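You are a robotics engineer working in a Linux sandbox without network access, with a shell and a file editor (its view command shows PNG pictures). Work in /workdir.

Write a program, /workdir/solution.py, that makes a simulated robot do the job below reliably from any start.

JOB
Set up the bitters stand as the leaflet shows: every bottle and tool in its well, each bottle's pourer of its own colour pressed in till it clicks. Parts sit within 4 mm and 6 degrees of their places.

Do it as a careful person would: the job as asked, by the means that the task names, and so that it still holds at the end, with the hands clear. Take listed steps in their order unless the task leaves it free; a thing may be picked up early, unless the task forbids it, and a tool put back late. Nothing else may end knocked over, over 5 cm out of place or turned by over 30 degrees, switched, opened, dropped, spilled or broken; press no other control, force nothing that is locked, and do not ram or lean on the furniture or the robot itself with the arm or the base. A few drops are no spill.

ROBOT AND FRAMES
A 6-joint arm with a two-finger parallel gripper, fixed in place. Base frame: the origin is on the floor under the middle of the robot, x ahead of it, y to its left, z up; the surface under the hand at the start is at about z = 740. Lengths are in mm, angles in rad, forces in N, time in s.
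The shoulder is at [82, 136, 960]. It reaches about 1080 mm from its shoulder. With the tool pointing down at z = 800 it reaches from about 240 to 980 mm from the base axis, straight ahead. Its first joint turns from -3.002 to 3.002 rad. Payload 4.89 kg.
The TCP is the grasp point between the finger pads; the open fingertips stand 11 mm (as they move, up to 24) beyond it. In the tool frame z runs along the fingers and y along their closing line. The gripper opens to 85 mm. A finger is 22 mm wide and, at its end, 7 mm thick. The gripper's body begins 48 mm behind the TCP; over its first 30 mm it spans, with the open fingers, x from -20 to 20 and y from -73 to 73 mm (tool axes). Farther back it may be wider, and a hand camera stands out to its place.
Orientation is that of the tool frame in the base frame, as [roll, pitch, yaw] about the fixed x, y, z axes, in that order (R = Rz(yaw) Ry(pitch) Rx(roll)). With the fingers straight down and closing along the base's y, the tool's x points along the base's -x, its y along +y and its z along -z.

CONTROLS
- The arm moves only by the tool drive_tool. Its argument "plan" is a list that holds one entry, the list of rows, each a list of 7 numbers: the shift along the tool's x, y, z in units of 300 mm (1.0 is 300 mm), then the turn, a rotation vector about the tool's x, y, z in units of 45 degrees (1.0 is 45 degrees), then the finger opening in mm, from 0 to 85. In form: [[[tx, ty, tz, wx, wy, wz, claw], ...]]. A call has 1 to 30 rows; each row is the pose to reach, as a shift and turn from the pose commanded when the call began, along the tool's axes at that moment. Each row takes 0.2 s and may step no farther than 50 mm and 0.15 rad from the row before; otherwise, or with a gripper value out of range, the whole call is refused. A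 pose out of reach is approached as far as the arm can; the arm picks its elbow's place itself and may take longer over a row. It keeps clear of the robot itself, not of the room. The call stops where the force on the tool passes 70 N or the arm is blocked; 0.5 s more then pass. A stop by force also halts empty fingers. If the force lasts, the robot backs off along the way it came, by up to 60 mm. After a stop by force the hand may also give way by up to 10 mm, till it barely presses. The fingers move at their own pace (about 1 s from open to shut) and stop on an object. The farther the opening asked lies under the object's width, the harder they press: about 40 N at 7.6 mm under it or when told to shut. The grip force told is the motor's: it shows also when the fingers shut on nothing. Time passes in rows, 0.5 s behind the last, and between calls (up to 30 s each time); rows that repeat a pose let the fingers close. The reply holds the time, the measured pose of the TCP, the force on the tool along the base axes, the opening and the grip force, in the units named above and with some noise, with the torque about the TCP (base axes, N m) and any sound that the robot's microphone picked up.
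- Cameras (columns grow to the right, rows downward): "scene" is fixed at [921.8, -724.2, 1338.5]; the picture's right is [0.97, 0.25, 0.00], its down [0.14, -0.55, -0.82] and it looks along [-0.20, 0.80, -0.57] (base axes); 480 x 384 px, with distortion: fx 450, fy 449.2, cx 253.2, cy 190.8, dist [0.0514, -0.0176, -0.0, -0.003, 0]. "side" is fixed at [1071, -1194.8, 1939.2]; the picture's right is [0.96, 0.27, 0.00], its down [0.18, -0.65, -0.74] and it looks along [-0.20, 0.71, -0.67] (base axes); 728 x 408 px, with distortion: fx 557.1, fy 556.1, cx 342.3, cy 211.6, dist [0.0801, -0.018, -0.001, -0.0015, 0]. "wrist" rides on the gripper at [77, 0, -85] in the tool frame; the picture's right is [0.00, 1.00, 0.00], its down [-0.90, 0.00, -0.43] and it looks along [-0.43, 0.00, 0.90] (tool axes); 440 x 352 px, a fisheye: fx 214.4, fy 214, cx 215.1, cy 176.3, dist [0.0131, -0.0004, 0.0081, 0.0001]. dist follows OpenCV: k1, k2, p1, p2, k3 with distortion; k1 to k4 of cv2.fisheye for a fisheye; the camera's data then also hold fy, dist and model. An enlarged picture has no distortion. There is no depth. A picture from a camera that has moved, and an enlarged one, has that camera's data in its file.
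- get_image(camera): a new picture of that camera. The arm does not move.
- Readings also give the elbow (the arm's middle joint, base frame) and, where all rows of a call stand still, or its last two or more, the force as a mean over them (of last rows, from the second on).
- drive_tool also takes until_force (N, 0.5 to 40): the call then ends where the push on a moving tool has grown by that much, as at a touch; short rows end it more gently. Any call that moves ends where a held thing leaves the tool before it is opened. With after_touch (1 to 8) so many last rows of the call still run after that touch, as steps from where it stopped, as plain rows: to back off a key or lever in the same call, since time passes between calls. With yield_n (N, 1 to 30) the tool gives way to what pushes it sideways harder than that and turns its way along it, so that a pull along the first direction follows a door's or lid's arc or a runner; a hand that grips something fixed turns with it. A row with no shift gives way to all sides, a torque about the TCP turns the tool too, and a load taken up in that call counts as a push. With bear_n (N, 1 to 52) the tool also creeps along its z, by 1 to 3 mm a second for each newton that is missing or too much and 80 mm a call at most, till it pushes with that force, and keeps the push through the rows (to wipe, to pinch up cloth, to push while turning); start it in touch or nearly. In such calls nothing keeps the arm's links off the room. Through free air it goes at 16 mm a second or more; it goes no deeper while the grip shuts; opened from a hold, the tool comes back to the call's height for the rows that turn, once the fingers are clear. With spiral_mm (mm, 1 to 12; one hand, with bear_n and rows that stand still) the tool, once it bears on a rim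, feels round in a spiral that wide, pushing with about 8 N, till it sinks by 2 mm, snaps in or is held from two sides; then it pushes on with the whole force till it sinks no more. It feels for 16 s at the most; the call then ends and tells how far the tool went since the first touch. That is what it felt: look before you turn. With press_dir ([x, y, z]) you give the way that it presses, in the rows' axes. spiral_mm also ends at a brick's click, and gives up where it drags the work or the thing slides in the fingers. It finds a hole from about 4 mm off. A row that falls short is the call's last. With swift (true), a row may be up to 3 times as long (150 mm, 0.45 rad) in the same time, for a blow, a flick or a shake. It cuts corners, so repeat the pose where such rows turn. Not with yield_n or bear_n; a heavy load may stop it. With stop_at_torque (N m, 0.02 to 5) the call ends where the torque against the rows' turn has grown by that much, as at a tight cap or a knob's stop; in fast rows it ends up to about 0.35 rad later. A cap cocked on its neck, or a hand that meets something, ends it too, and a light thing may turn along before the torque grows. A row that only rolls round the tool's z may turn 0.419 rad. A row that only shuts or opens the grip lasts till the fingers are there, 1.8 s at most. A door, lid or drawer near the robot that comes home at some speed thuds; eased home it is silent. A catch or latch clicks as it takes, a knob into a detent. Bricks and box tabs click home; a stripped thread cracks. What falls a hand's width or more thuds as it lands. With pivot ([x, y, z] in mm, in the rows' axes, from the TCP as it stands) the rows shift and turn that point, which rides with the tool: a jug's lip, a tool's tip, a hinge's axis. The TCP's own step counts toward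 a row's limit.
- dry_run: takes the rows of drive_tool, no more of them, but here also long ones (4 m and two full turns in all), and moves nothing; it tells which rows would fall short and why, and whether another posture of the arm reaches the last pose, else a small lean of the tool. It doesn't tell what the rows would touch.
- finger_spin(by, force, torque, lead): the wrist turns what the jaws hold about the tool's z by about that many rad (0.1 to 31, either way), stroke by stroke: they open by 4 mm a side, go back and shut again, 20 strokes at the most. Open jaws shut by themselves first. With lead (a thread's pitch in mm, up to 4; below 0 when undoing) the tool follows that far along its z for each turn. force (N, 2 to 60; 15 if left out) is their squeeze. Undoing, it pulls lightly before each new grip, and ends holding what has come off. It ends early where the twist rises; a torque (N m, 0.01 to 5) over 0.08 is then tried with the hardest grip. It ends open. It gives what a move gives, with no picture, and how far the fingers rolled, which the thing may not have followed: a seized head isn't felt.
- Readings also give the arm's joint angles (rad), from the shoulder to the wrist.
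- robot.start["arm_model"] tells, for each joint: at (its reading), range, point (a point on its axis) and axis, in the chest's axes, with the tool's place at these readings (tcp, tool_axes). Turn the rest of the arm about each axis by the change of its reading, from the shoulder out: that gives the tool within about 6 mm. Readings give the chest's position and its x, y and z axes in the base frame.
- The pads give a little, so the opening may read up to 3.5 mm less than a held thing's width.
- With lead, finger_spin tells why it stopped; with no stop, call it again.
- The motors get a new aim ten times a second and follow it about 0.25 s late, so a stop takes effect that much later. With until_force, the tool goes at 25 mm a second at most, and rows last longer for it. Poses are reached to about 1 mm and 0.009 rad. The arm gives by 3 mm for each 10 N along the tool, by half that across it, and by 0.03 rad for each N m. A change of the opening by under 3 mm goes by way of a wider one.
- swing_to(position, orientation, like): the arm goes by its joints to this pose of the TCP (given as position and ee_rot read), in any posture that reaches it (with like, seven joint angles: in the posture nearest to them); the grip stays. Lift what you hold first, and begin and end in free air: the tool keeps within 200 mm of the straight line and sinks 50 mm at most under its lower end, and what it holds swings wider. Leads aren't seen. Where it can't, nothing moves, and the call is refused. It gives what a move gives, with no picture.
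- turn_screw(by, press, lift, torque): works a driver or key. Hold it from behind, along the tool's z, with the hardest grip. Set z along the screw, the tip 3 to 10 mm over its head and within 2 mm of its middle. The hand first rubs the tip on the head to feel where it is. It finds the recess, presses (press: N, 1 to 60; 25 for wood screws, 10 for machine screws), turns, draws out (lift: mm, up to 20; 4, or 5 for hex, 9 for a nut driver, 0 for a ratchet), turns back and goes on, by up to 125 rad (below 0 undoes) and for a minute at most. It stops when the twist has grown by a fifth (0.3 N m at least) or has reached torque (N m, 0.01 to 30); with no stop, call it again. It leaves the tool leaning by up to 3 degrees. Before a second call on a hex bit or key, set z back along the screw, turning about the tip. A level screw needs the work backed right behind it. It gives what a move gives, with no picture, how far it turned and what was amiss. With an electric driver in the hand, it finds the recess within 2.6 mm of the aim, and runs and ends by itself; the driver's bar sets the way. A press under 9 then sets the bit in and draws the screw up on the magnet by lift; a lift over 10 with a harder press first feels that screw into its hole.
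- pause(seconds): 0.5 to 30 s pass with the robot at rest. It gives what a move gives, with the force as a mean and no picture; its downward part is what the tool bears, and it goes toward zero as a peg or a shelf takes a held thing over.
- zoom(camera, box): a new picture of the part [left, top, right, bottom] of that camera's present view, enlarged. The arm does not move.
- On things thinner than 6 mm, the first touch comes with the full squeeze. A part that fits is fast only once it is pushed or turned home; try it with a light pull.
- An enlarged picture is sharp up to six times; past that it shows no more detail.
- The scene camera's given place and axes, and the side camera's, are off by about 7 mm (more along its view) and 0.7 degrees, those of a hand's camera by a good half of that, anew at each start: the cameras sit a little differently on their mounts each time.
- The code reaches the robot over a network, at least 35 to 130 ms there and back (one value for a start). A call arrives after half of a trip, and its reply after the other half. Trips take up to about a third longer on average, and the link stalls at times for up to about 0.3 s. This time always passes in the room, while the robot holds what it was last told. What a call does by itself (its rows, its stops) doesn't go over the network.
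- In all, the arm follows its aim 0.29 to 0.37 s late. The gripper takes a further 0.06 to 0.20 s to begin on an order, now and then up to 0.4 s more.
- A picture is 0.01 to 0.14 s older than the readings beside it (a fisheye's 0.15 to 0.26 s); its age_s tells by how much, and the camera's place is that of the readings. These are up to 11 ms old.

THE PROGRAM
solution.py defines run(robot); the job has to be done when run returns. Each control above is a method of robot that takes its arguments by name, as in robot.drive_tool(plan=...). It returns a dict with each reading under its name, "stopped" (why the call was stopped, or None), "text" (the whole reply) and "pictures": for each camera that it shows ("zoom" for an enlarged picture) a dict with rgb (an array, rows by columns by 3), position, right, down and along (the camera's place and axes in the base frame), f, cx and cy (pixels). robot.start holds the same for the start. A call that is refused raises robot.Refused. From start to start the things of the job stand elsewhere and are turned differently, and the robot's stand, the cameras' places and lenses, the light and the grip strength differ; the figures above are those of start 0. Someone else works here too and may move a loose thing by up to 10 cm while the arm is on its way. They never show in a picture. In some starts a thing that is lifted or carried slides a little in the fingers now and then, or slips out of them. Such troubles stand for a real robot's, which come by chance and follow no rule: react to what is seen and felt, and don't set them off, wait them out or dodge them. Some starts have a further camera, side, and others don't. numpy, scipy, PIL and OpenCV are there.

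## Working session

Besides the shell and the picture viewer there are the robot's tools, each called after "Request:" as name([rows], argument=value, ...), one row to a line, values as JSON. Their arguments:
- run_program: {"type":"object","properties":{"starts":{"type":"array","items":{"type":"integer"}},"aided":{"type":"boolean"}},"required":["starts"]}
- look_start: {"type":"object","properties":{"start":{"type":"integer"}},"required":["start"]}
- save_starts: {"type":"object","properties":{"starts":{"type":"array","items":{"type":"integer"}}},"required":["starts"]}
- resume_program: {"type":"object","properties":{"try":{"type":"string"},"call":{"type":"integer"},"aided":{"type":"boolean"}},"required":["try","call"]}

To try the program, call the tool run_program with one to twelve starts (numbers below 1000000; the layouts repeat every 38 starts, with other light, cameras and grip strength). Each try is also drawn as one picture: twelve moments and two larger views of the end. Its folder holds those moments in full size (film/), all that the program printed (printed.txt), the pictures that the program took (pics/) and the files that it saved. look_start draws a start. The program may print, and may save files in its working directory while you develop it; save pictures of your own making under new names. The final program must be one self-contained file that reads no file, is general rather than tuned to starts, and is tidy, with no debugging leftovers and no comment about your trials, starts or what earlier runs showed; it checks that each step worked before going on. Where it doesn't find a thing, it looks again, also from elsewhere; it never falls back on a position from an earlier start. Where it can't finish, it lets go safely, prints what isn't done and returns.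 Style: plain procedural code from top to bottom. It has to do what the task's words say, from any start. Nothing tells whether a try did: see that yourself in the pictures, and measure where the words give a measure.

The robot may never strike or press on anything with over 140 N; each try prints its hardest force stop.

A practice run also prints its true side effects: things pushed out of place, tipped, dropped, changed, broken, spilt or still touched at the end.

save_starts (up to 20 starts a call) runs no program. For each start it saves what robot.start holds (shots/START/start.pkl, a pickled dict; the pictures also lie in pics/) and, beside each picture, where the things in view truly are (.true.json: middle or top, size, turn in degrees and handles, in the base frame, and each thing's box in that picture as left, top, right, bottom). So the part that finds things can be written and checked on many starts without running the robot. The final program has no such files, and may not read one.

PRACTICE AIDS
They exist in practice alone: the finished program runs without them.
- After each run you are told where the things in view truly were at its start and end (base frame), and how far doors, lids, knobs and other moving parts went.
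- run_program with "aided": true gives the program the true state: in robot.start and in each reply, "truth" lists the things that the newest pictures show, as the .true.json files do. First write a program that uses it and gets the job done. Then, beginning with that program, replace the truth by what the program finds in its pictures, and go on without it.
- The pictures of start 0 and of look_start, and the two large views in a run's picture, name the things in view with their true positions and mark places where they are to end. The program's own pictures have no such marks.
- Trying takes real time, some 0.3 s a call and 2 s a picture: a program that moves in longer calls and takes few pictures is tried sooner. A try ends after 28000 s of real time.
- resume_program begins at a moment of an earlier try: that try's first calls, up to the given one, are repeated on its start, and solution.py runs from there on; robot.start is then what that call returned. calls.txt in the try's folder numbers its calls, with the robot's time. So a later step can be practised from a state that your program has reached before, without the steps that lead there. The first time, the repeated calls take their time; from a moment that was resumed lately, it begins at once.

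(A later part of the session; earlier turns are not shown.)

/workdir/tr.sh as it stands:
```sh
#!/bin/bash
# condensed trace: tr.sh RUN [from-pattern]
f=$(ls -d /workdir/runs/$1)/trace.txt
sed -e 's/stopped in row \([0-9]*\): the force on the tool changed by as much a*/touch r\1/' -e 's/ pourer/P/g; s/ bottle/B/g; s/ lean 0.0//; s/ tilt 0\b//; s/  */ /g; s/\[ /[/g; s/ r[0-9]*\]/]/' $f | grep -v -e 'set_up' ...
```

Request:
run_program(starts=[39,122,242,477,1104,1144,1185,1229], aided=true)

```text
start 39: the program ran to its end; ended at 776 s after 362 calls; force stops 0; side effects: none; picture: runs/017_start39/film.png
truly, at the start (base frame, mm): bitters stand middle [717.0, 127.0, 760.0], turned -47.0 degrees; small orange bottle middle [473.0, 172.0, 802.0], turned 157.0 degrees; small green bottle middle [489.0, 290.0, 802.0], turned -26.0 degrees; small purple bottle middle [622.0, 351.0, 802.0], turned -62.0 degrees; small blue bottle middle [510.0, 94.0, 802.0], turned -46.0 degrees; thimble measure middle [596.0, 25.0, 778.0], turned 64.0 degrees; citrus mister middle [707.0, -94.0, 791.0], turned -31.0 degrees; wooden muddler middle [811.0, -136.0, 808.0], turned 124.0 degrees; orange pourer middle [801.0, -73.0, 773.0], turned 34.0 degrees; green pourer middle [847.0, -182.0, 773.0], turned 104.0 degrees; purple pourer middle [676.0, -38.0, 773.0], turned 107.0 degrees; blue pourer middle [877.0, -120.0, 773.0], turned -132.0 degrees; bitters leaflet middle [902.0, 236.0, 873.0], turned -46.0 degrees
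truly, at the end (base frame, mm): bitters stand middle [717.0, 127.0, 760.0], turned -47.0 degrees; small orange bottle middle [663.0, 239.0, 810.0], turned 148.0 degrees; small green bottle middle [717.0, 181.0, 810.0], turned -40.0 degrees; small purple bottle middle [770.0, 124.0, 810.0], turned -79.0 degrees; small blue bottle middle [824.0, 67.0, 810.0], turned -60.0 degrees; thimble measure middle [631.0, 153.0, 786.0], turned 62.0 degrees; citrus mister middle [684.0, 97.0, 799.0], turned -18.0 degrees; wooden muddler middle [737.0, 39.0, 816.0], turned 137.0 degrees; orange pourer middle [663.0, 239.0, 889.0], turned -48.0 degrees; green pourer middle [717.0, 181.0, 889.0], turned -47.0 degrees; purple pourer middle [770.0, 124.0, 889.0], turned -45.0 degrees; blue pourer middle [824.0, 67.0, 889.0], turned -47.0 degrees; bitters leaflet middle [902.0, 236.0, 873.0], turned -46.0 degrees; pourer block middle [919.0, -35.0, 753.0], turned -45.0 degrees
Done: all parts are in their places.
calls 362 pictures 108 real 1600

start 122: the program ran to its end; ended at 1251 s after 497 calls; force stops 0; side effects: thimble measure on the floor; picture: runs/017_start122/film.png
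truly, at the start (base frame, mm): bitters stand middle [714.0, 57.0, 760.0], turned -45.0 degrees; small orange bottle middle [497.0, 59.0, 802.0], turned -173.0 degrees; small green bottle middle [435.0, 124.0, 802.0], turned 108.0 degrees; small purple bottle middle [735.0, 317.0, 802.0], turned -56.0 degrees; small blue bottle middle [580.0, 228.0, 802.0], turned 13.0 degrees; thimble measure middle [798.0, -135.0, 778.0], turned 139.0 degrees; citrus mister middle [875.0, -242.0, 791.0], turned -63.0 degrees; wooden muddler middle [783.0, -275.0, 808.0], turned 124.0 degrees; orange pourer middle [636.0, -103.0, 773.0], turned -122.0 degrees; green pourer middle [919.0, -57.0, 782.0], turned -45.0 degrees; purple pourer middle [743.0, -184.0, 773.0], turned -95.0 degrees; blue pourer middle [1040.0, -102.0, 773.0], turned -73.0 degrees
truly, at the end (base frame, mm): bitters stand middle [714.0, 57.0, 760.0], turned -45.0 degrees; small orange bottle middle [659.0, 168.0, 810.0], turned -158.0 degrees; small green bottle middle [713.0, 112.0, 810.0], turned 108.0 degrees; small purple bottle middle [768.0, 56.0, 810.0], turned -71.0 degrees; small blue bottle middle [823.0, -1.0, 810.0], turned -2.0 degrees; thimble measure middle [1031.0, -390.0, 20.0], turned 126.0 degrees; citrus mister middle [683.0, 25.0, 799.0], turned -48.0 degrees; wooden muddler middle [739.0, -30.0, 816.0], turned 142.0 degrees; orange pourer middle [659.0, 168.0, 889.0], turned -47.0 degrees; green pourer middle [713.0, 112.0, 889.0], turned -46.0 degrees; purple pourer middle [768.0, 56.0, 889.0], turned -44.0 degrees; blue pourer middle [823.0, -1.0, 889.0], turned -43.0 degrees; bitters leaflet middle [925.0, 140.0, 873.0], turned -45.0 degrees; pourer block middle [919.0, -106.0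, 753.0], turned -45.0 degrees
Not done: thimble
calls 497 pictures 186 real 2387

start 242: the program ran to its end; ended at 689 s after 314 calls; force stops 0; side effects: none; picture: runs/017_start242/film.png
truly, at the start (base frame, mm): bitters stand middle [617.0, 15.0, 760.0], turned -42.0 degrees; small orange bottle middle [477.0, 189.0, 802.0], turned 88.0 degrees; small green bottle middle [384.0, 253.0, 802.0], turned 82.0 degrees; small purple bottle middle [385.0, 39.0, 802.0], turned 153.0 degrees; small blue bottle middle [539.0, 308.0, 802.0], turned 79.0 degrees; thimble measure middle [744.0, -234.0, 778.0], turned -104.0 degrees; citrus mister middle [509.0, -122.0, 791.0], turned -107.0 degrees; wooden muddler middle [661.0, -254.0, 808.0], turned 140.0 degrees; orange pourer middle [775.0, -153.0, 782.0], turned -42.0 degrees; green pourer middle [711.0, -299.0, 773.0], turned -20.0 degrees; purple pourer middle [577.0, -141.0, 773.0], turned 179.0 degrees; blue pourer middle [873.0, -148.0, 782.0], turned -42.0 degrees
truly, at the end (base frame, mm): bitters stand middle [617.0, 15.0, 760.0], turned -42.0 degrees; small orange bottle middle [556.0, 124.0, 810.0], turned 76.0 degrees; small green bottle middle [614.0, 70.0, 810.0], turned 84.0 degrees; small purple bottle middle [672.0, 16.0, 810.0], turned 156.0 degrees; small blue bottle middle [730.0, -36.0, 810.0], turned 66.0 degrees; thimble measure middle [530.0, 34.0, 786.0], turned -87.0 degrees; citrus mister middle [587.0, -18.0, 799.0], turned -112.0 degrees; wooden muddler middle [646.0, -71.0, 816.0], turned 158.0 degrees; orange pourer middle [556.0, 124.0, 889.0], turned -42.0 degrees; green pourer middle [614.0, 70.0, 889.0], turned -41.0 degrees; purple pourer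 middle [672.0, 16.0, 889.0], turned -43.0 degrees; blue pourer middle [730.0, -36.0, 889.0], turned -43.0 degrees; bitters leaflet middle [844.0, 87.0, 873.0], turned -45.0 degrees; pourer block middle [824.0, -151.0, 753.0], turned -42.0 degrees
Done: all parts are in their places.
calls 314 pictures 96 real 1542

start 477: the program ran to its end; ended at 656 s after 300 calls; force stops 0; side effects: none; picture: runs/017_start477/film.png
truly, at the start (base frame, mm): bitters stand middle [635.0, 9.0, 760.0], turned -45.0 degrees; small orange bottle middle [472.0, 142.0, 802.0], turned -46.0 degrees; small green bottle middle [439.0, -35.0, 802.0], turned 24.0 degrees; small purple bottle middle [537.0, -108.0, 802.0], turned -121.0 degrees; small blue bottle middle [361.0, 64.0, 802.0], turned 176.0 degrees; thimble measure middle [788.0, -338.0, 778.0], turned -116.0 degrees; citrus mister middle [753.0, -157.0, 791.0], turned 113.0 degrees; wooden muddler middle [769.0, -262.0, 808.0], turned 166.0 degrees; orange pourer middle [602.0, -146.0, 773.0], turned 168.0 degrees; green pourer middle [661.0, -248.0, 773.0], turned -44.0 degrees; purple pourer middle [585.0, -214.0, 773.0], turned -87.0 degrees; blue pourer middle [908.0, -196.0, 782.0], turned -45.0 degrees; bitters leaflet middle [891.0, 52.0, 873.0], turned -45.0 degrees; pourer block middle [859.0, -196.0, 753.0], turned -45.0 degrees
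truly, at the end (base frame, mm): bitters stand middle [635.0, 9.0, 760.0], turned -45.0 degrees; small orange bottle middle [580.0, 118.0, 810.0], turned -46.0 degrees; small green bottle middle [635.0, 64.0, 810.0], turned 44.0 degrees; small purple bottle middle [690.0, 7.0, 810.0], turned -106.0 degrees; small blue bottle middle [745.0, -48.0, 810.0], turned 177.0 degrees; thimble measure middle [548.0, 32.0, 786.0], turned -90.0 degrees; citrus mister middle [603.0, -23.0, 799.0], turned 113.0 degrees; wooden muddler middle [658.0, -80.0, 816.0], turned -180.0 degrees; orange pourer middle [580.0, 118.0, 889.0], turned -45.0 degrees; green pourer middle [635.0, 64.0, 889.0], turned -46.0 degrees; purple pourer middle [690.0, 7.0, 889.0], turned -46.0 degrees; blue pourer middle [745.0, -48.0, 889.0], turned -45.0 degrees; bitters leaflet middle [891.0, 52.0, 873.0], turned -45.0 degrees; pourer block middle [859.0, -196.0, 753.0], turned -45.0 degrees; syrup pump unit middle [984.0, 317.0, 794.0], turned -135.0 degrees; yellow coupling middle [747.0, 410.0, 749.0], turned 136.0 degrees
Done: all parts are in their places.
calls 300 pictures 96 real 1485

start 1104: the program ran to its end; ended at 878 s after 354 calls; force stops 0; side effects: none; picture: runs/017_start1104/film.png
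truly, at the start (base frame, mm): bitters stand middle [785.0, -14.0, 760.0], turned -45.0 degrees; small orange bottle middle [515.0, -14.0, 802.0], turned 65.0 degrees; small green bottle middle [641.0, 143.0, 802.0], turned -173.0 degrees; small purple bottle middle [744.0, 237.0, 802.0], turned 174.0 degrees; small blue bottle middle [531.0, 87.0, 802.0], turned 52.0 degrees; thimble measure middle [693.0, -141.0, 778.0], turned -74.0 degrees; citrus mister middle [905.0, -269.0, 791.0], turned -73.0 degrees; wooden muddler middle [863.0, -297.0, 808.0], turned 135.0 degrees; orange pourer middle [889.0, -341.0, 773.0], turned -58.0 degrees; green pourer middle [961.0, -75.0, 755.0], turned 176.0 degrees; purple pourer middle [762.0, -236.0, 773.0], turned 50.0 degrees; blue pourer middle [1037.0, -190.0, 782.0], turned -58.0 degrees
truly, at the end (base frame, mm): bitters stand middle [785.0, -14.0, 760.0], turned -45.0 degrees; small orange bottle middle [730.0, 96.0, 810.0], turned 79.0 degrees; small green bottle middle [784.0, 41.0, 810.0], turned 173.0 degrees; small purple bottle middle [840.0, -15.0, 810.0], turned 159.0 degrees; small blue bottle middle [895.0, -69.0, 810.0], turned 37.0 degrees; thimble measure middle [697.0, 9.0, 786.0], turned -59.0 degrees; citrus mister middle [754.0, -47.0, 799.0], turned 17.0 degrees; wooden muddler middle [809.0, -101.0, 816.0], turned 165.0 degrees; orange pourer middle [730.0, 96.0, 889.0], turned -46.0 degrees; green pourer middle [784.0, 41.0, 889.0], turned -44.0 degrees; purple pourer middle [840.0, -15.0, 889.0], turned -45.0 degrees; blue pourer middle [895.0, -69.0, 889.0], turned -44.0 degrees; pourer block middle [989.0, -179.0, 753.0], turned -57.0 degrees; bitters leaflet middle [1034.0, 48.0, 873.0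], turned -44.0 degrees
Done: all parts are in their places.
calls 354 pictures 111 real 1833

start 1144: the program ran to its end; ended at 917 s after 388 calls; force stops 0; side effects: none; picture: runs/017_start1144/film.png
truly, at the start (base frame, mm): bitters stand middle [643.0, 57.0, 760.0], turned -45.0 degrees; small orange bottle middle [666.0, 329.0, 802.0], turned 11.0 degrees; small green bottle middle [432.0, 54.0, 802.0], turned -28.0 degrees; small purple bottle middle [503.0, -8.0, 802.0], turned 57.0 degrees; small blue bottle middle [389.0, 220.0, 802.0], turned -19.0 degrees; thimble measure middle [671.0, -175.0, 778.0], turned -29.0 degrees; citrus mister middle [570.0, -59.0, 791.0], turned -150.0 degrees; wooden muddler middle [730.0, -213.0, 808.0], turned 133.0 degrees; orange pourer middle [799.0, -248.0, 773.0], turned 73.0 degrees; green pourer middle [917.0, -162.0, 773.0], turned 121.0 degrees; purple pourer middle [742.0, -303.0, 773.0], turned -78.0 degrees; blue pourer middle [788.0, -217.0, 755.0], turned -41.0 degrees
truly, at the end (base frame, mm): bitters stand middle [643.0, 57.0, 760.0], turned -45.0 degrees; small orange bottle middle [587.0, 165.0, 810.0], turned 12.0 degrees; small green bottle middle [643.0, 110.0, 810.0], turned -13.0 degrees; small purple bottle middle [699.0, 56.0, 810.0], turned 72.0 degrees; small blue bottle middle [754.0, 1.0, 810.0], turned -42.0 degrees; thimble measure middle [557.0, 79.0, 786.0], turned -15.0 degrees; citrus mister middle [611.0, 24.0, 799.0], turned -135.0 degrees; wooden muddler middle [667.0, -30.0, 816.0], turned 153.0 degrees; orange pourer middle [587.0, 165.0, 889.0], turned -45.0 degrees; green pourer middle [643.0, 110.0, 889.0], turned -44.0 degrees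; purple pourer middle [699.0, 56.0, 889.0], turned -46.0 degrees; blue pourer middle [754.0, 1.0, 889.0], turned -44.0 degrees; bitters leaflet middle [860.0, 132.0, 873.0], turned -45.0 degrees; pourer block middle [846.0, -102.0, 753.0], turned -44.0 degrees
Done: all parts are in their places.
calls 388 pictures 123 real 1948

start 1185: the program ran to its end; ended at 2027 s after 769 calls; force stops 0; side effects: none; picture: runs/017_start1185/film.png
truly, at the start (base frame, mm): bitters stand middle [611.0, -32.0, 760.0], turned -46.0 degrees; small orange bottle middle [534.0, -159.0, 802.0], turned -179.0 degrees; small green bottle middle [413.0, 174.0, 802.0], turned -170.0 degrees; small purple bottle middle [452.0, -60.0, 802.0], turned -156.0 degrees; small blue bottle middle [532.0, 185.0, 802.0], turned 77.0 degrees; thimble measure middle [621.0, -228.0, 778.0], turned 98.0 degrees; citrus mister middle [738.0, -233.0, 791.0], turned 133.0 degrees; wooden muddler middle [793.0, -294.0, 808.0], turned 107.0 degrees; orange pourer middle [701.0, -292.0, 773.0], turned -40.0 degrees; green pourer middle [940.0, -208.0, 773.0], turned 140.0 degrees; purple pourer middle [772.0, -61.0, 755.0], turned -142.0 degrees; blue pourer middle [885.0, -185.0, 782.0], turned -49.0 degrees; bitters leaflet middle [890.0, 47.0, 873.0], turned -44.0 degrees; yellow coupling middle [747.0, 410.0, 749.0], turned 136.0 degrees; green coupling middle [817.0, 348.0, 749.0], turned 136.0 degrees
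truly, at the end (base frame, mm): bitters stand middle [611.0, -32.0, 760.0], turned -46.0 degrees; small orange bottle middle [559.0, 80.0, 810.0], turned -151.0 degrees; small green bottle middle [612.0, 22.0, 810.0], turned 174.0 degrees; small purple bottle middle [665.0, -33.0, 810.0], turned -143.0 degrees; small blue bottle middle [720.0, -89.0, 810.0], turned 45.0 degrees; thimble measure middle [524.0, -6.0, 786.0], turned 112.0 degrees; citrus mister middle [578.0, -62.0, 799.0], turned 179.0 degrees; wooden muddler middle [632.0, -119.0, 816.0], turned 121.0 degrees; orange pourer middle [559.0, 80.0, 889.0], turned -46.0 degrees; green pourer middle [612.0, 22.0, 889.0], turned -46.0 degrees; purple pourer middle [665.0, -33.0, 889.0], turned -46.0 degrees; blue pourer middle [720.0, -89.0, 889.0], turned -46.0 degrees; pourer block middle [840.0, -181.0, 753.0], turned -49.0 degrees; bitters leaflet middle [891.0, 48.0, 873.0], turned -43.0 degrees
Done: all parts are in their places.
calls 769 pictures 239 real 3302

start 1229: the program ran to its end; ended at 881 s after 355 calls; force stops 0; side effects: none; picture: runs/017_start1229/film.png
truly, at the start (base frame, mm): bitters stand middle [678.0, 38.0, 760.0], turned -45.0 degrees; small orange bottle middle [437.0, 80.0, 802.0], turned 63.0 degrees; small green bottle middle [593.0, 290.0, 802.0], turned 153.0 degrees; small purple bottle middle [518.0, 242.0, 802.0], turned -155.0 degrees; small blue bottle middle [548.0, -22.0, 802.0], turned -50.0 degrees; thimble measure middle [763.0, -193.0, 778.0], turned 148.0 degrees; citrus mister middle [592.0, -122.0, 791.0], turned -81.0 degrees; wooden muddler middle [715.0, -161.0, 808.0], turned 125.0 degrees; orange pourer middle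 [668.0, -189.0, 773.0], turned 46.0 degrees; green pourer middle [796.0, -106.0, 756.0], turned -153.0 degrees; purple pourer middle [785.0, -305.0, 773.0], turned 155.0 degrees; blue pourer middle [832.0, -247.0, 773.0], turned 150.0 degrees; bitters leaflet middle [883.0, 125.0, 873.0], turned -43.0 degrees
truly, at the end (base frame, mm): bitters stand middle [678.0, 38.0, 760.0], turned -45.0 degrees; small orange bottle middle [622.0, 148.0, 810.0], turned 77.0 degrees; small green bottle middle [677.0, 92.0, 810.0], turned 137.0 degrees; small purple bottle middle [732.0, 37.0, 810.0], turned -169.0 degrees; small blue bottle middle [787.0, -20.0, 810.0], turned -50.0 degrees; thimble measure middle [591.0, 62.0, 786.0], turned 163.0 degrees; citrus mister middle [646.0, 7.0, 799.0], turned -66.0 degrees; wooden muddler middle [700.0, -49.0, 816.0], turned 140.0 degrees; orange pourer middle [622.0, 148.0, 889.0], turned -47.0 degrees; green pourer middle [677.0, 92.0, 889.0], turned -46.0 degrees; purple pourer middle [732.0, 37.0, 889.0], turned -46.0 degrees; blue pourer middle [787.0, -20.0, 889.0], turned -46.0 degrees; bitters leaflet middle [883.0, 125.0, 873.0], turned -43.0 degrees; pourer block middle [898.0, -148.0, 753.0], turned -50.0 degrees; syrup pump unit middle [1019.0, 353.0, 794.0], turned -135.0 degrees
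Done: all parts are in their places.
calls 355 pictures 110 real 1741
```

```bash
cd /workdir; python3 odd.py '017_start122' '017_start1185' | cut -c1-150 | head -150
```

```text
== 017_start122
 0.68 purpleB [740.7 319.3 740. ] yaw -0 err [5.7 2.3 0.5]
[245] lower left 17.9 xy [-1.3 -0.6] F [0. 0.3 1.6] M [0.0, 0.01, 0.0]
[315] ~ stopped in row 4: the held thing left the tool; the commande [] [768.7 -157.7 857.8] [-0.1, 0.1, 0.7] w 0.2
[315] travel FAILED
[315] carry NONE
[316] ~ None ['heard: thud, thud'] [768.7 -157.6 857.8] [0.1, 0.2, -0.7] w 51.5
[318] search_again > ['thimble']
[329] check_parts ['thimble']
 0.22 thimble [768.4 -157.3 740. ] yaw 0 err [-262.6 232.7 758.5] tilt 90
[333] check_parts ['thimble']
[333] search_again > {'thimble'}
[344] check_parts ['thimble']
 0.19 thimble [768.4 -157.3 740. ] yaw 0 err [-262.6 232.7 758.5] tilt 90
[348] check_parts ['thimble']
[349] measure 1v 0.01 thimble [775.4 -110.1 740. ] yaw 0 err [-255.6 279.9 758.5] tilt 90
[352] check_parts ['thimble']
[353] measure 2v 0.00 thimble [771.2 -120.4 740. ] yaw -0 err [-259.8 269.6 758.5] tilt 90
[355] check_parts ['thimble']
[356] measure 3v 0.00 thimble [786.6 -109.6 740. ] yaw -0 err [-244.4 280.4 758.5] tilt 90
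[359] check_parts ['thimble']
[360] measure 3v 0.00 thimble [757.8 -129. 740. ] yaw -0 err [-273.2 261. 758.5] tilt 90
[360] search_again > ['thimble']
 0.17 thimble [761.8 48.6 780. ] yaw 0 err [-269.2 438.6 798.5] tilt 90
[376] measure 1v 0.13 thimble [760.4 54.7 748. ] yaw -0 err [-270.6 444.7 766.5] tilt 90
[379] measure 2v 0.08 thimble [767. 51.6 748. ] yaw -0 err [-264. 441.6 766.5] tilt 90
[383] measure 3v 0.07 thimble [767. 51.6 748. ] yaw -0 err [-264. 441.6 766.5] tilt 90
[386] measure 3v 0.08 thimble [764.7 55.1 748.1] yaw 0 err [-266.3 445.1 766.6] tilt 90
[386] search_again > ['thimble']
 0.09 thimble [761.1 48.3 780. ] yaw 0 err [-269.9 438.3 798.5] tilt 90
[402] measure 1v 0.12 thimble [761. 46.7 780. ] yaw -0 err [-270. 436.7 798.5] tilt 90
[405] measure 2v 0.10 thimble [763.1 55.6 748. ] yaw -0 err [-267.9 445.6 766.5] tilt 90
[409] measure 3v 0.10 thimble [769. 52.1 748. ] yaw -0 err [-262. 442.1 766.5] tilt 90
[413] measure 3v 0.07 thimble [767. 53.1 748. ] yaw 0 err [-264. 443.1 766.5] tilt 90
[413] search_again > ['thimble']
 0.16 thimble [749.9 -18.7 780. ] yaw -0 err [-281.1 371.3 798.5] tilt 90
[428] check_parts ['thimble']
[429] measure 1v 0.01 thimble [740.4 -14.4 780. ] yaw 0 err [-290.6 375.6 798.5] tilt 90
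[432] measure 2v 0.01 thimble [748.4 -33.9 780. ] yaw 0 err [-282.6 356.1 798.5] tilt 90
[435] check_parts ['thimble']
[436] measure 3v 0.01 thimble [759.2 6.5 780. ] yaw 0 err [-271.8 396.5 798.5] tilt 90
[439] check_parts ['thimble']
[440] measure 3v 0.01 thimble [765.9 4.1 780. ] yaw -0 err [-265.1 394.1 798.5] tilt 90
[440] search_again > ['thimble']
[451] search_again > ['thimble']
[462] set_up thimble False
[473] set_up thimble False
[484] set_up thimble False
== 017_start1185
[175] measure 2v 0.78 purpleP [792. -87.4 756.2] lean 89.0 yaw -147 err [-0.4 -0.8 1.8] tilt 90 yaw -142.0
[179] measure 3v 0.77 purpleP [792.2 -87.3 756.1] lean 88.7 yaw -148 err [-0.3 -0.8 1.9] tilt 90 yaw -142.0
[179] grip > purpleP cost 3.9 w12 open 30 tilt 9
[185] ~ stopped in row 3: the held thing left the tool; the commande [] [781.8 -66.4 806.3] [0.0, -0.1, 0.4] w 0.0
[185] carry NONE
[188] search_again > ['purpleP']
 1.80 purpleP [761.3 -55.2 744.7] lean 60.5 yaw -8 err [11.3 -14.4 10.2] tilt 119 yaw -71.0
[203] measure 1v 0.51 purpleP [762.7 -52.9 745.6] lean 62.5 yaw 13 err [11.2 -14.3 10. ] tilt 119 yaw -71.0
[213] measure 3v 0.72 purpleP [790.1 -84. 768.5] lean 118.9 yaw -61 err [0.1 -0.7 1.3] tilt 119 yaw -71.0
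[213] grip > purpleP cost 4.6 w12 open 30 tilt 33
[221] fit_held 1v 0.64 purpleP [791.5 -83.8 801.8] lean 124.3 yaw -60 err [0.4 1. 0.9] tilt 126 yaw -67.0 change [1.4 0.9 1.2]
[222] ~ stopped in row 1: the held thing left the tool; the commande [] [774.4 -49.2 817.8] [0.2, -0.5, -0.4] w 0.1
[222] travel FAILED
[222] carry NONE
[225] search_again > ['purpleP']
[236] check_parts ['purpleP']
[254] ~ stopped in row 3: the held thing left the tool; the commande [] [897. -110.5 795.3] [0.1, -0.2, 1.4] w 0.0
[256] grip False w29.8 tcp err [-0.1 -1.3 131.4]
[274] ~ stopped in row 3: the held thing left the tool; the commande [] [894.8 -107.9 795.3] [0.4, 0.0, 0.6] w 0.0
[276] grip False w30.0 tcp err [-0.6 -0. 132.5]
[295] ~ stopped in row 3: the held thing left the tool; the commande [] [892. -104.3 805.9] [-0.4, -0.3, 1.3] w 0.1
[295] carry NONE
[298] search_again > ['purpleP']
[327] ~ stopped in row 3: the held thing left the tool; the commande [] [889.3 -102. 806.4] [0.1, 0.0, 0.5] w 0.1
[327] carry NONE
[330] search_again > ['purpleP']
[361] grip False w30.0 tcp err [0.1 -0.8 131.8]
[381] grip False w29.9 tcp err [-0.5 -0.2 139.2]
[402] fit_held 1v 0.92 purpleP [868.7 -81.1 790.4] lean 98.7 yaw -132 err [0.1 0.6 0.3] tilt 97 yaw -131.0 change [-0.7 1. 3.1]
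[403] ~ stopped in row 1: the held thing left the tool; the commande [] [886.7 -98.3 822.3] [0.2, -0.1, 0.1] w 0.0
[403] travel FAILED
[403] carry NONE
[406] search_again > ['purpleP']
[417] check_parts ['purpleP']
 1.50 purpleP [857.9 -106.2 745.9] lean 62.1 yaw -15 err [1.6 -2.8 6.6] tilt 90 yaw 49.0
[434] grip > purpleP cost 4.5 w12 open 30 tilt 1
[441] ~ stopped in row 3: the held thing left the tool; the commande [] [874.4 -112.3 806.3] [-0.9, -0.1, 1.1] w 0.4
[441] carry NONE
[444] search_again > ['purpleP']
 1.78 purpleP [892. -125.6 741. ] lean 50.7 yaw 90 err [-6. 13.6 11.2] tilt 120 yaw 94.0
[455] set_up purpleP False
[573] measure 1v 0.87 purpleP [880.8 -86.9 766.7] lean 120.7 yaw 84 err [-0.5 0.4 -1.4] tilt 120 yaw 94.0
[577] measure 2v 0.86 purpleP [881.2 -87.5 769.2] lean 120.2 yaw 99 err [-0.2 -0.4 1.3] tilt 120 yaw 94.0
[581] grip > purpleP cost 4.5 w12 open 30 tilt 31
[588] ~ stopped in row 3: the held thing left the tool; the commande [] [889.8 -124.3 804.2] [0.3, -0.5, 0.1] w 0.0
[588] carry NONE
[591] search_again > ['purpleP']
[607] measure 1v 0.77 purpleP [877.1 -80.7 747.6] lean 65.2 yaw -4 err [-0.5 -0.9 1.7] tilt 66 yaw -16.0
[615] grip > purpleP cost 12.8 w9 open 15 tilt 34
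[633] fit_held 1v 0.55 purpleP [878.3 -79.4 757.6] lean 66.2 yaw -16 err [3. -2.1 3.1] tilt 74 yaw -10.0 change [-0.3 0.9 1.4]
[636] fit_held 1v 0.39 purpleP [664. -34.1 894.1] lean 1.1 yaw -46 err [1.1 2.2 3.6] tilt 14 yaw -56.0 change [-1.3 0.7 -0.5]
[643] lower left 21.4 xy [0.2 0.4] F [0.1 0.5 0.5] M [-0.01, 0.0, -0.02]
[645] fit_held 1v 0.37 purpleP [664.9 -32.7 878.8] lean 2.1 yaw -46 err [1.1 3. 3.2] tilt 14 yaw -56.0 change [-0.5 1.4 -0.6]
[648] lower left 21.3 xy [1.4 0.1] F [-1. 0.6 0.6] M [0.02, -0.01, 0.01]
[653] lower left 20.8 xy [1.6 1.2] F [-0.5 0.2 0.7] M [-0.01, -0.05, 0.0]
[660] lower left 21.2 xy [-0.1 1.1] F [0.5 0.2 1.4] M [0.0, 0.0, -0.01]
[666] lower left 21.7 xy [-1. 0.2] F [0.1 -0.7 0.6] M [0.0, -0.04, -0.01]
[668] fit_held 1v 0.38 purpleP [663.9 -32.2 879. ] lean 3.0 yaw -47 err [1.9 3. 3.5] tilt 14 yaw -56.0 change [-0.3 2. -0.4]
[675] lower left 21.6 xy [-0.3 -1. ] F [0.1 -0.1 1. ] M [0.01, -0.04, 0.02]
[686] lower left 21.1 xy [1.4 -0.3] F [0.4 1.4 0.8] M [0.02, -0.02, -0.01]
[689] lower left 21.1 xy [2.7 -0.4] F [-0.2 0.2 0.3] M [0.03, -0.01, 0.01]
[692] lower left 20.5 xy [1.5 2.3] F [0.5 0.6 0.9] M [-0.01, 0.01, 0.0]
[694] fit_held 1v 0.45 purpleP [662.7 -21. 881.9] lean 13.8 yaw -46 err [0.2 6.1 4.5] tilt 14 yaw -55.0 change [-3. 11.5 1.9]
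[696] lower left 20.8 xy [-0.9 2.7] F [1.4 0.4 1.4] M [0.01, -0.02, 0.04]
[704] lower left 21.3 xy [-3.5 0.4] F [0.2 0.4 1.2] M [-0.01, -0.02, -0.02]
[717] lower left 21.3 xy [-1.1 -1.8] F [0.2 -0.9 1.4] M [0.03, -0.02, 0.02]
[720] lower left 21.4 xy [1.2 -2.7] F [-0.4 -0.1 1.5] M [-0.01, 0.03, -0.02]
[721] put_back > 
[724] lower left 8.1 xy [-1.1 -0. ] F [0.8 -0.9 -0.7] M [0.02, 0.02, -0.01]
[731] measure 1v 0.82 purpleP [464.7 149.2 754.7] lean 88.9 yaw 153 err [0.1 0.1 0.3] tilt 90 yaw 147.0
[734] measure 2v 0.83 purpleP [464.5 149.1 753.9] lean 89.2 yaw 142 err [-0.2 0.1 -0.6] tilt 90 yaw 147.0
[738] grip > purpleP cost 4.0 w30 open 48 tilt 52
[746] low_route NONE
```

```bash
cd /workdir; python3 odd.py '017_start39' '017_start242' '017_start477' '017_start1104' '017_start1144' '017_start1229' | cut -c1-150 | head -80
```

```text
== 017_start39
[31] ~ stopped in row 5: the held thing left the tool; the commande [] [473.8 171.6 903.9] [-0.4, 0.2, -0.5] w 0.0
[31] carry NONE
[34] search_again > ['orangeB']
[250] fit_held 1v 0.93 blueP [824.2 66.5 895.5] lean 0.8 yaw -46 err [0. 0.1 0. ] yaw -34.0 change [0.3 -0.4 0.1]
[258] confirm_seated blueP False
[258] twist_and_press > blueP
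== 017_start242
[262] travel FAILED
[263] fit_held 1v 0.84 mister [557.6 -61.7 755.9] lean 5.1 yaw 12 err [-0.9 2. -3.3] tilt 6 change [-4.5 -6.6 -44.7]
[265] fit_held 1v 0.99 mister [588.5 -20.1 807.2] lean 0.7 yaw 3 err [-0.3 0.3 0.2] tilt 1 change [-0.1 -1.3 3.2]
== 017_start477
[280] fit_held 1v 0.98 thimble [547.2 33.9 799.7] lean 0.3 yaw 30 err [-0.9 -0.2 0.2] change [0.5 0.3 -4.4]
[284] lower left 2.8 xy [0.3 0.4] F [-1.1 -0.6 1.3] M [-0.02, -0.03, -0.01]
== 017_start1104
[166] grip > greenP cost 5.2 w12 open 30 tilt 1
[173] fit_held 1v 0.54 greenP [959.3 -107.8 789.1] lean 92.9 yaw -169 err [-0.7 1.6 3.4] tilt 98 yaw -151.0 change [-0.2 0.2 2.9]
[176] fit_held 1v 0.81 greenP [634.5 -79.7 778.1] lean 97.9 yaw -62 err [0.4 -0.5 -0.5] tilt 95 yaw -71.0 change [1.2 0.3 1.3]
[178] lower left 3.8 xy [1.3 1.8] F [0.4 -1. 1.5] M [0.0, -0.01, 0.0]
[192] grip > greenP cost 4.1 w30 open 48 tilt 52
[244] grip > blueP cost 7.3 w9 open 27 tilt 26
== 017_start1144
[218] measure 1v 0.46 blueP [779.4 -228.1 757.2] lean 91.0 yaw -41 err [13.2 14.3 1.6] tilt 90 yaw -41.0
[234] grip False w47.9 tcp err [0.8 0.9 151.2]
[237] check_parts ['blueP']
[237] search_again > {'blueP'}
[248] check_parts ['blueP']
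 0.85 blueP [726.5 -283.8 739.9] yaw -0 err [3.5 3.2 14.4] tilt 72 yaw 135.0
[273] fit_held 1v 0.88 blueP [753.1 -0.6 893.8] lean 1.4 yaw -46 err [0.9 -0.9 0.3] tilt 2 yaw -51.0 change [0.6 -0.9 -0.5]
[282] confirm_seated blueP False
[282] twist_and_press > blueP
[312] fit_held 1v 0.93 muddler [729.7 -215. 760.7] lean 0.5 yaw 0 err [1.3 -1.1 0.2] change [-0. 0. -11.6]
== 017_start1229
[129] low_route NONE
[133] fit_held 1v 0.97 orangeP [621.8 146.8 890.7] lean 0.6 yaw -46 err [-1.5 -0.1 0.2] tilt 1 yaw -48.0 change [0.3 -0.8 -3.4]
[188] grip > greenP cost 4.5 w30 open 48 tilt 52
[228] low_route NONE
```

```bash
cd /workdir; ./tr.sh 017_start122 295 320; echo; ./tr.sh 017_start1144 210 262; echo; ./tr.sh 017_start1185 165 335
```

```text
[298 641s] ~ touch r11 [] [683.5 25.5 819.9] [0.1, -0.3, -1.1] w 32.2
[298 641s] lower left 0.6 xy [0.7 -0.1] F [-0.92 1.43 4.59] M [0.0, -0.01, 0.01]
[301 645s] measure 1v 0.97 mister [681.9 26. 748.1] yaw 0 err [-1.1 1. 0.1]
[301 645s] confirm_seated mister True
[301 645s] fetch > thimble
[306 651s] measure 1v 0.94 thimble [797. -134.1 740.1] yaw 0 err [-1. 0.9 0.6]
[306 651s] grip > thimble cost 0.2 w40 open 58
[312 666s] grip True w40.2 tcp err [-0.2 -0.4 -0.1]
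[314 668s] fit_held 1v 0.95 thimble [797.4 -134.2 771.1] lean 0.4 yaw -0 err [-0.7 2. 0.6] change [-0.2 -0.2 0.4]
[314 668s] low_route 19 top 62
[315 672s] ~ stopped in row 4: the held thing left the tool; the commande [] [768.7 -157.7 857.8] [-0.1, 0.1, 0.7] w 0.2
[315 672s] travel FAILED
[315 672s] carry NONE
[316 675s] ~ None ['heard: thud, thud'] [768.7 -157.6 857.8] [0.1, 0.2, -0.7] w 51.5
[318 680s] search_again > ['thimble']

[210 498s] ~ touch r8 ['heard: snap'] [698.5 56.2 894.5] [1.3, -0.1, 0.8] w 29.9
[210 498s] lower left 0.4 xy [-0.1 0.3] F [0.11 0.56 4.9 ] M [0.05, 0.0, -0.01]
[214 504s] measure 1v 0.94 purpleP [698.6 56.4 855.1] yaw -46 err [-0.4 0.4 -0.4] yaw -46.0
[214 504s] confirm_seated purpleP True
[214 504s] fetch > blueP
[218 510s] measure 1v 0.46 blueP [779.4 -228.1 757.2] lean 91.0 yaw -41 err [13.2 14.3 1.6] tilt 90 yaw -41.0
[223 526s] measure 2v 0.77 blueP [810.5 -191.8 755.5] lean 89.9 yaw -41 err [0.4 0.1 0.6] tilt 90 yaw -41.0
[227 561s] measure 3v 0.79 blueP [810.5 -191.8 755.5] lean 89.8 yaw -41 err [0.5 -0. 0.6] tilt 90 yaw -41.0
[227 561s] grip > blueP cost 0.7 w30 open 48
[234 590s] grip False w47.9 tcp err [0.8 0.9 151.2]
[234 590s] fetch > blueP
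[237 594s] check_parts ['blueP']
[237 594s] search_again > {'blueP'}
[248 615s] check_parts ['blueP']
[248 615s] search_parts 
 0.85 blueP [726.5 -283.8 739.9] yaw -0 err [3.5 3.2 14.4] tilt 72 yaw 135.0
[253 624s] measure 1v 0.92 blueP [736.6 -258. 748.1] lean 71.9 yaw 137 err [0.4 0. -0.5] tilt 72 yaw 135.0
[256 634s] measure 2v 0.89 blueP [736.6 -258.5 749.2] lean 72.0 yaw 135 err [0.4 -0.5 0.5] tilt 72 yaw 135.0
[260 648s] measure 3v 0.90 blueP [736.6 -258.6 749. ] lean 71.9 yaw 136 err [0.4 -0.5 0.4] tilt 72 yaw 135.0
[260 648s] grip > blueP cost 3.0 w30 open 48 tilt 52

[170 393s] measure 1v 0.89 purpleP [791.9 -88.3 754.6] lean 89.8 yaw -143 err [-0.7 -1.8 -0.3] tilt 90 yaw -142.0
[175 410s] measure 2v 0.78 purpleP [792. -87.4 756.2] lean 89.0 yaw -147 err [-0.4 -0.8 1.8] tilt 90 yaw -142.0
[179 435s] measure 3v 0.77 purpleP [792.2 -87.3 756.1] lean 88.7 yaw -148 err [-0.3 -0.8 1.9] tilt 90 yaw -142.0
[179 435s] grip > purpleP cost 3.9 w12 open 30 tilt 9
[184 461s] grip True w10.9 tcp err [-0. 0.5 0.2]
[185 462s] ~ stopped in row 3: the held thing left the tool; the commande [] [781.8 -66.4 806.3] [0.0, -0.1, 0.4] w 0.0
[185 462s] carry NONE
[188 469s] search_again > ['purpleP']
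[199 490s] search_parts 
 1.80 purpleP [761.3 -55.2 744.7] lean 60.5 yaw -8 err [11.3 -14.4 10.2] tilt 119 yaw -71.0
[199 490s] fetch > purpleP
[203 500s] measure 1v 0.51 purpleP [762.7 -52.9 745.6] lean 62.5 yaw 13 err [11.2 -14.3 10. ] tilt 119 yaw -71.0
[208 519s] measure 2v 0.78 purpleP [790.3 -84.1 768.5] lean 119.3 yaw -70 err [-0.1 -1.2 1.1] tilt 119 yaw -71.0
[213 553s] measure 3v 0.72 purpleP [790.1 -84. 768.5] lean 118.9 yaw -61 err [0.1 -0.7 1.3] tilt 119 yaw -71.0
[213 553s] grip > purpleP cost 4.6 w12 open 30 tilt 33
[219 578s] grip True w11.6 tcp err [0.8 0.3 0.1]
[221 580s] fit_held 1v 0.64 purpleP [791.5 -83.8 801.8] lean 124.3 yaw -60 err [0.4 1. 0.9] tilt 126 yaw -67.0 change [1.4 0.9 1.2]
[221 580s] low_route 24 top 74
[222 586s] ~ stopped in row 1: the held thing left the tool; the commande [] [774.4 -49.2 817.8] [0.2, -0.5, -0.4] w 0.1
[222 586s] travel FAILED
[222 586s] carry NONE
[225 593s] search_again > ['purpleP']
[236 614s] check_parts ['purpleP']
[236 614s] search_parts 
 0.64 purpleP [880.1 -95.6 748.5] lean 76.2 yaw -46 err [-0.1 -1.7 1.5] tilt 90 yaw -135.0
[236 614s] fetch > purpleP
[241 627s] measure 1v 0.90 purpleP [880.1 -93.8 755.8] lean 90.1 yaw -135 err [-0.2 -1.5 0.8] tilt 90 yaw -135.0
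[245 640s] measure 2v 0.86 purpleP [879.9 -93.4 756.6] lean 89.3 yaw -135 err [-0.3 -1. 2. ] tilt 90 yaw -135.0
[249 662s] measure 3v 0.82 purpleP [879.9 -93.2 756.6] lean 89.2 yaw -135 err [-0.4 -0.8 2.1] tilt 90 yaw -135.0
[249 662s] grip > purpleP cost 3.1 w12 open 30 tilt 1
[254 687s] ~ stopped in row 3: the held thing left the tool; the commande [] [897. -110.5 795.3] [0.1, -0.2, 1.4] w 0.0
[256 692s] grip False w29.8 tcp err [-0.1 -1.3 131.4]
[256 692s] fetch > purpleP
[260 695s] measure 1v 0.86 purpleP [877.7 -91.3 754.7] lean 90.0 yaw -132 err [-0.3 0.4 -0.3] tilt 90 yaw -132.0
[264 708s] measure 2v 0.86 purpleP [877.2 -91.9 755.9] lean 89.3 yaw -132 err [-0.8 -0.2 1.4] tilt 90 yaw -132.0
[269 732s] measure 3v 0.85 purpleP [877.3 -91.9 756. ] lean 89.3 yaw -132 err [-0.8 -0.2 1.4] tilt 90 yaw -132.0
[269 732s] grip > purpleP cost 3.1 w12 open 30 tilt 1
[274 755s] ~ stopped in row 3: the held thing left the tool; the commande [] [894.8 -107.9 795.3] [0.4, 0.0, 0.6] w 0.0
[276 760s] grip False w30.0 tcp err [-0.6 -0. 132.5]
[276 760s] fetch > purpleP
[280 763s] measure 1v 0.86 purpleP [874.7 -88.1 755.3] lean 89.2 yaw -132 err [-0.4 -0.6 0.8] tilt 90 yaw -132.0
[284 776s] measure 2v 0.85 purpleP [874.5 -88.4 755.9] lean 89.5 yaw -132 err [-0.5 -0.8 1.2] tilt 90 yaw -132.0
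[289 799s] measure 3v 0.85 purpleP [874.5 -88.4 755.9] lean 89.5 yaw -132 err [-0.5 -0.7 1.2] tilt 90 yaw -132.0
[289 799s] grip > purpleP cost 3.2 w12 open 30
[294 820s] grip True w10.7 tcp err [0.1 -0.1 1.5]
[295 821s] ~ stopped in row 3: the held thing left the tool; the commande [] [892. -104.3 805.9] [-0.4, -0.3, 1.3] w 0.1
[295 821s] carry NONE
[298 828s] search_again > ['purpleP']
[309 848s] search_parts 
 1.75 purpleP [873.9 -84.7 752.8] lean 88.1 yaw -47 err [-2. -2.7 -1. ] tilt 90 yaw -133.0
[309 848s] fetch > purpleP
[313 858s] measure 1v 0.88 purpleP [872.3 -85.5 755.2] lean 90.0 yaw -134 err [-0.4 -0.7 0.2] tilt 90 yaw -133.0
[317 870s] measure 2v 0.85 purpleP [872.4 -85.1 756.5] lean 89.3 yaw -134 err [-0.2 -0.1 1.9] tilt 90 yaw -133.0
[321 886s] measure 3v 0.84 purpleP [872.4 -85.1 756.5] lean 89.3 yaw -133 err [-0.2 -0. 1.9] tilt 90 yaw -133.0
[321 886s] grip > purpleP cost 3.2 w12 open 30 tilt 1
[326 909s] grip True w10.4 tcp err [-0.2 -0.5 0.9]
[327 910s] ~ stopped in row 3: the held thing left the tool; the commande [] [889.3 -102. 806.4] [0.1, 0.0, 0.5] w 0.1
[327 910s] carry NONE
[330 917s] search_again > ['purpleP']
```

View /workdir/runs/017_start1185/film.png

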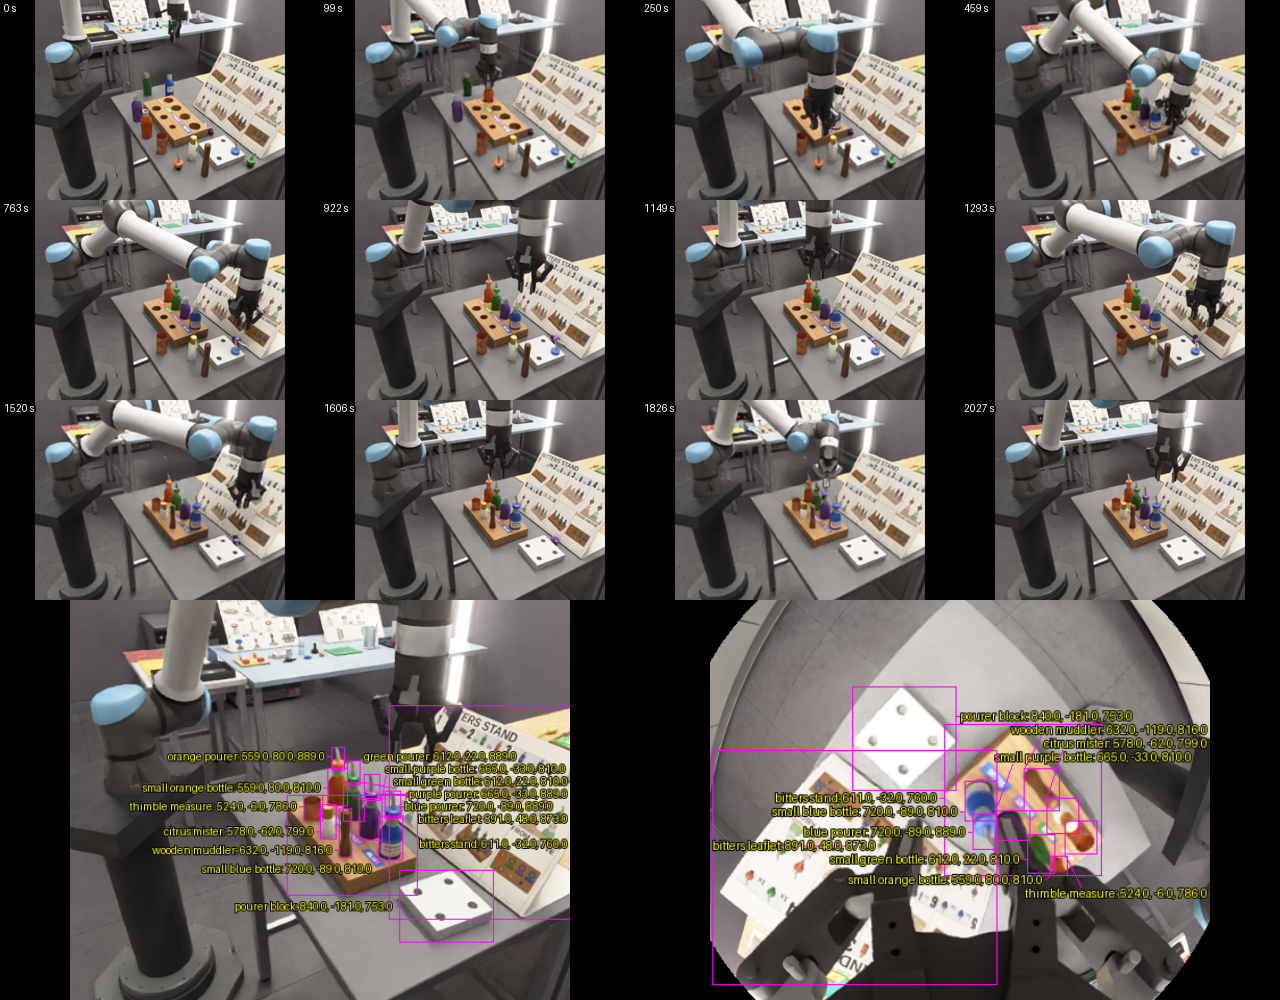

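```bash
cd /workdir; ./tr.sh 017_start242 255 272; echo; ./tr.sh 017_start1144 305 320; echo; ./tr.sh 017_start39 25 52; echo; grep -h "^\[23[0-4]" runs/017_start1144/trace.txt; sed -n 228,236p runs/017_start1144/calls.txt | cut -c1-200; grep -h -A4 "left the tool" runs/014*/trace.txt | cut -c1-170 | grep -v carry | head -40
```

```text
[259 580s] grip True w31.9 tcp err [-0.2 -0.1 0.2]
[261 582s] fit_held 1v 0.96 mister [507.4 -121.9 773.1] lean 0.2 yaw 0 err [-0.6 -0. 0.1] change [0. -0.1 0.6]
[261 582s] low_route 9 top 62
[262 588s] ~ touch r9 [] [562.4 -54.2 872.8] [-1.1, -1.0, 0.4] w 23.1
[262 588s] travel FAILED
[263 588s] fit_held 1v 0.84 mister [557.6 -61.7 755.9] lean 5.1 yaw 12 err [-0.9 2. -3.3] tilt 6 change [-4.5 -6.6 -44.7]
[263 588s] low_route 7 top 62
[265 595s] fit_held 1v 0.99 mister [588.5 -20.1 807.2] lean 0.7 yaw 3 err [-0.3 0.3 0.2] tilt 1 change [-0.1 -1.3 3.2]
[272 606s] ~ touch r11 [] [584.1 -18.1 862. ] [-0.1, 0.0, 0.1] w 23.1
[272 606s] lower left -0.0 xy [0.2 -0.4] F [-0.48 0.38 4.53] M [0.0, 0.06, -0.01]

[305 758s] measure 1v 0.98 muddler [730.8 -214. 740. ] yaw -0 err [0.8 -1. 0.5]
[305 758s] grip > muddler cost 0.0 w21 open 39
[310 768s] grip True w20.6 tcp err [0.2 0. -0. ]
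[312 770s] fit_held 1v 0.93 muddler [729.7 -215. 760.7] lean 0.5 yaw 0 err [1.3 -1.1 0.2] change [-0. 0. -11.6]
[312 770s] low_route 13 top 62
[314 782s] fit_held 1v 0.97 muddler [665.7 -30.3 801.8] lean 0.2 yaw 15 err [0.9 -1.3 0.3] change [-0.5 -0.3 0. ]
[317 787s] ~ touch r11 [] [667.3 -30.6 889.7] [-0.6, 0.5, -0.7] w 20.6
[317 787s] lower left -0.1 xy [0.6 -0.2] F [0.19 -0.71 1.99] M [0.0, -0.02, 0.0]
[320 791s] measure 1v 1.00 muddler [667.8 -30.7 748. ] yaw 0 err [0.8 -0.7 0.5]
[320 791s] confirm_seated muddler True
[320 791s] fetch > mister

[30 80s] grip True w25.3 tcp err [0.3 -0.1 0.8]
[31 82s] ~ stopped in row 5: the held thing left the tool; the commande [] [473.8 171.6 903.9] [-0.4, 0.2, -0.5] w 0.0
[31 82s] carry NONE
[34 89s] search_again > ['orangeB']
[45 110s] search_parts 
 2.15 orangeB [474.1 170.8 739.9] yaw -0 err [-0.9 -0.2 0.4]
[45 110s] fetch > orangeB
[50 122s] measure 1v 0.86 orangeB [474.9 171.4 740. ] yaw 0 err [-0.1 0.4 0.5]
[50 122s] grip > orangeB cost 0.0 w25 open 43

[234 590s r1308] grip False w47.9 tcp err [  0.8   0.9 151.2]
[234 590s r1308] fetch > blue pourer
228 572.1 s drive_tool
229 573.4 s drive_tool
230 579.3 s drive_tool
231 581.7 s drive_tool
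232 584.5 s drive_tool
233 587.2 s drive_tool
234 590.1 s drive_tool
235 593.7 s drive_tool
236 593.8 s get_image
[59 116s r361]    ~ stopped in row 6: the held thing left the tool; the commande [] [433.4 124.2 924.5] [-0.4, -0.4, 0.4] w 0.0
[62 123s r367] search_again > ['green bottle']
[73 147s r436] search_parts 
      0.84 green bottle [436.  124.6 740. ] lean 0.0 yaw 0 err [-1.   0.6  0.5] tilt 0
--
[226 417s r1176]    ~ stopped in row 6: the held thing left the tool; the commande [] [ 661.8 -252.7  921.9] [-0.4, 0.1, -0.9] w 0.0
[229 424s r1181] search_again > ['muddler']
[240 447s r1245] search_parts 
      0.94 muddler [ 661.  -253.5  740. ] lean 0.0 yaw -0 err [-0.  -0.5  0.5] tilt 0
--
[255 472s r1301]    ~ stopped in row 9: the held thing left the tool; the commande [] [ 659.4 -158.3  930.4] [-0.7, -0.9, 0.0] w 0.0
[255 475s r1301] travel FAILED
[258 479s r1306] search_again > ['muddler']
[269 502s r1381] search_parts 
--
[75 148s r503]    ~ stopped in row 6: the held thing left the tool; the commande [] [622.7 351.  923. ] [0.0, 0.4, -0.5] w 0.0
[78 154s r508] search_again > ['purple bottle']
[89 178s r581] search_parts 
      0.81 purple bottle [624.4 349.8 740. ] lean 0.0 yaw 0 err [ 0.4 -1.2  0.5] tilt 0
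--
[315 574s r1532]    ~ stopped in row 8: the held thing left the tool; the commande [] [705.7 -94.8 920.3] [-0.4, 0.1, -1.0] w 0.0
[318 580s r1535] search_again > ['mister']
[329 603s r1607] search_parts 
      0.87 mister [708.7 -92.3 740. ] lean 0.0 yaw -0 err [-0.3 -0.3 -0. ] tilt 0
--
[173 316s r1031]    ~ stopped in row 11: the held thing left the tool; the command [] [654.9 -96.9 934.7] [0.3, -0.1, -0.3] w 0.0
[173 319s r1031] travel FAILED
[176 323s r1034] search_again > ['purple pourer']
[187 345s r1094] check_parts ['purple pourer']
--
[298 568s r1648]    ~ stopped in row 9: the held thing left the tool; the commande [] [ 753.5 -156.3  923.1] [-0.2, 0.0, 0.2] w 0.0
[301 575s r1651] search_again > ['mister']
[312 599s r1694] search_parts 
      0.50 mister [ 751.6 -152.6  740. ] lean 0.0 yaw -0 err [-0.4  0.4 -0. ] tilt 0
```

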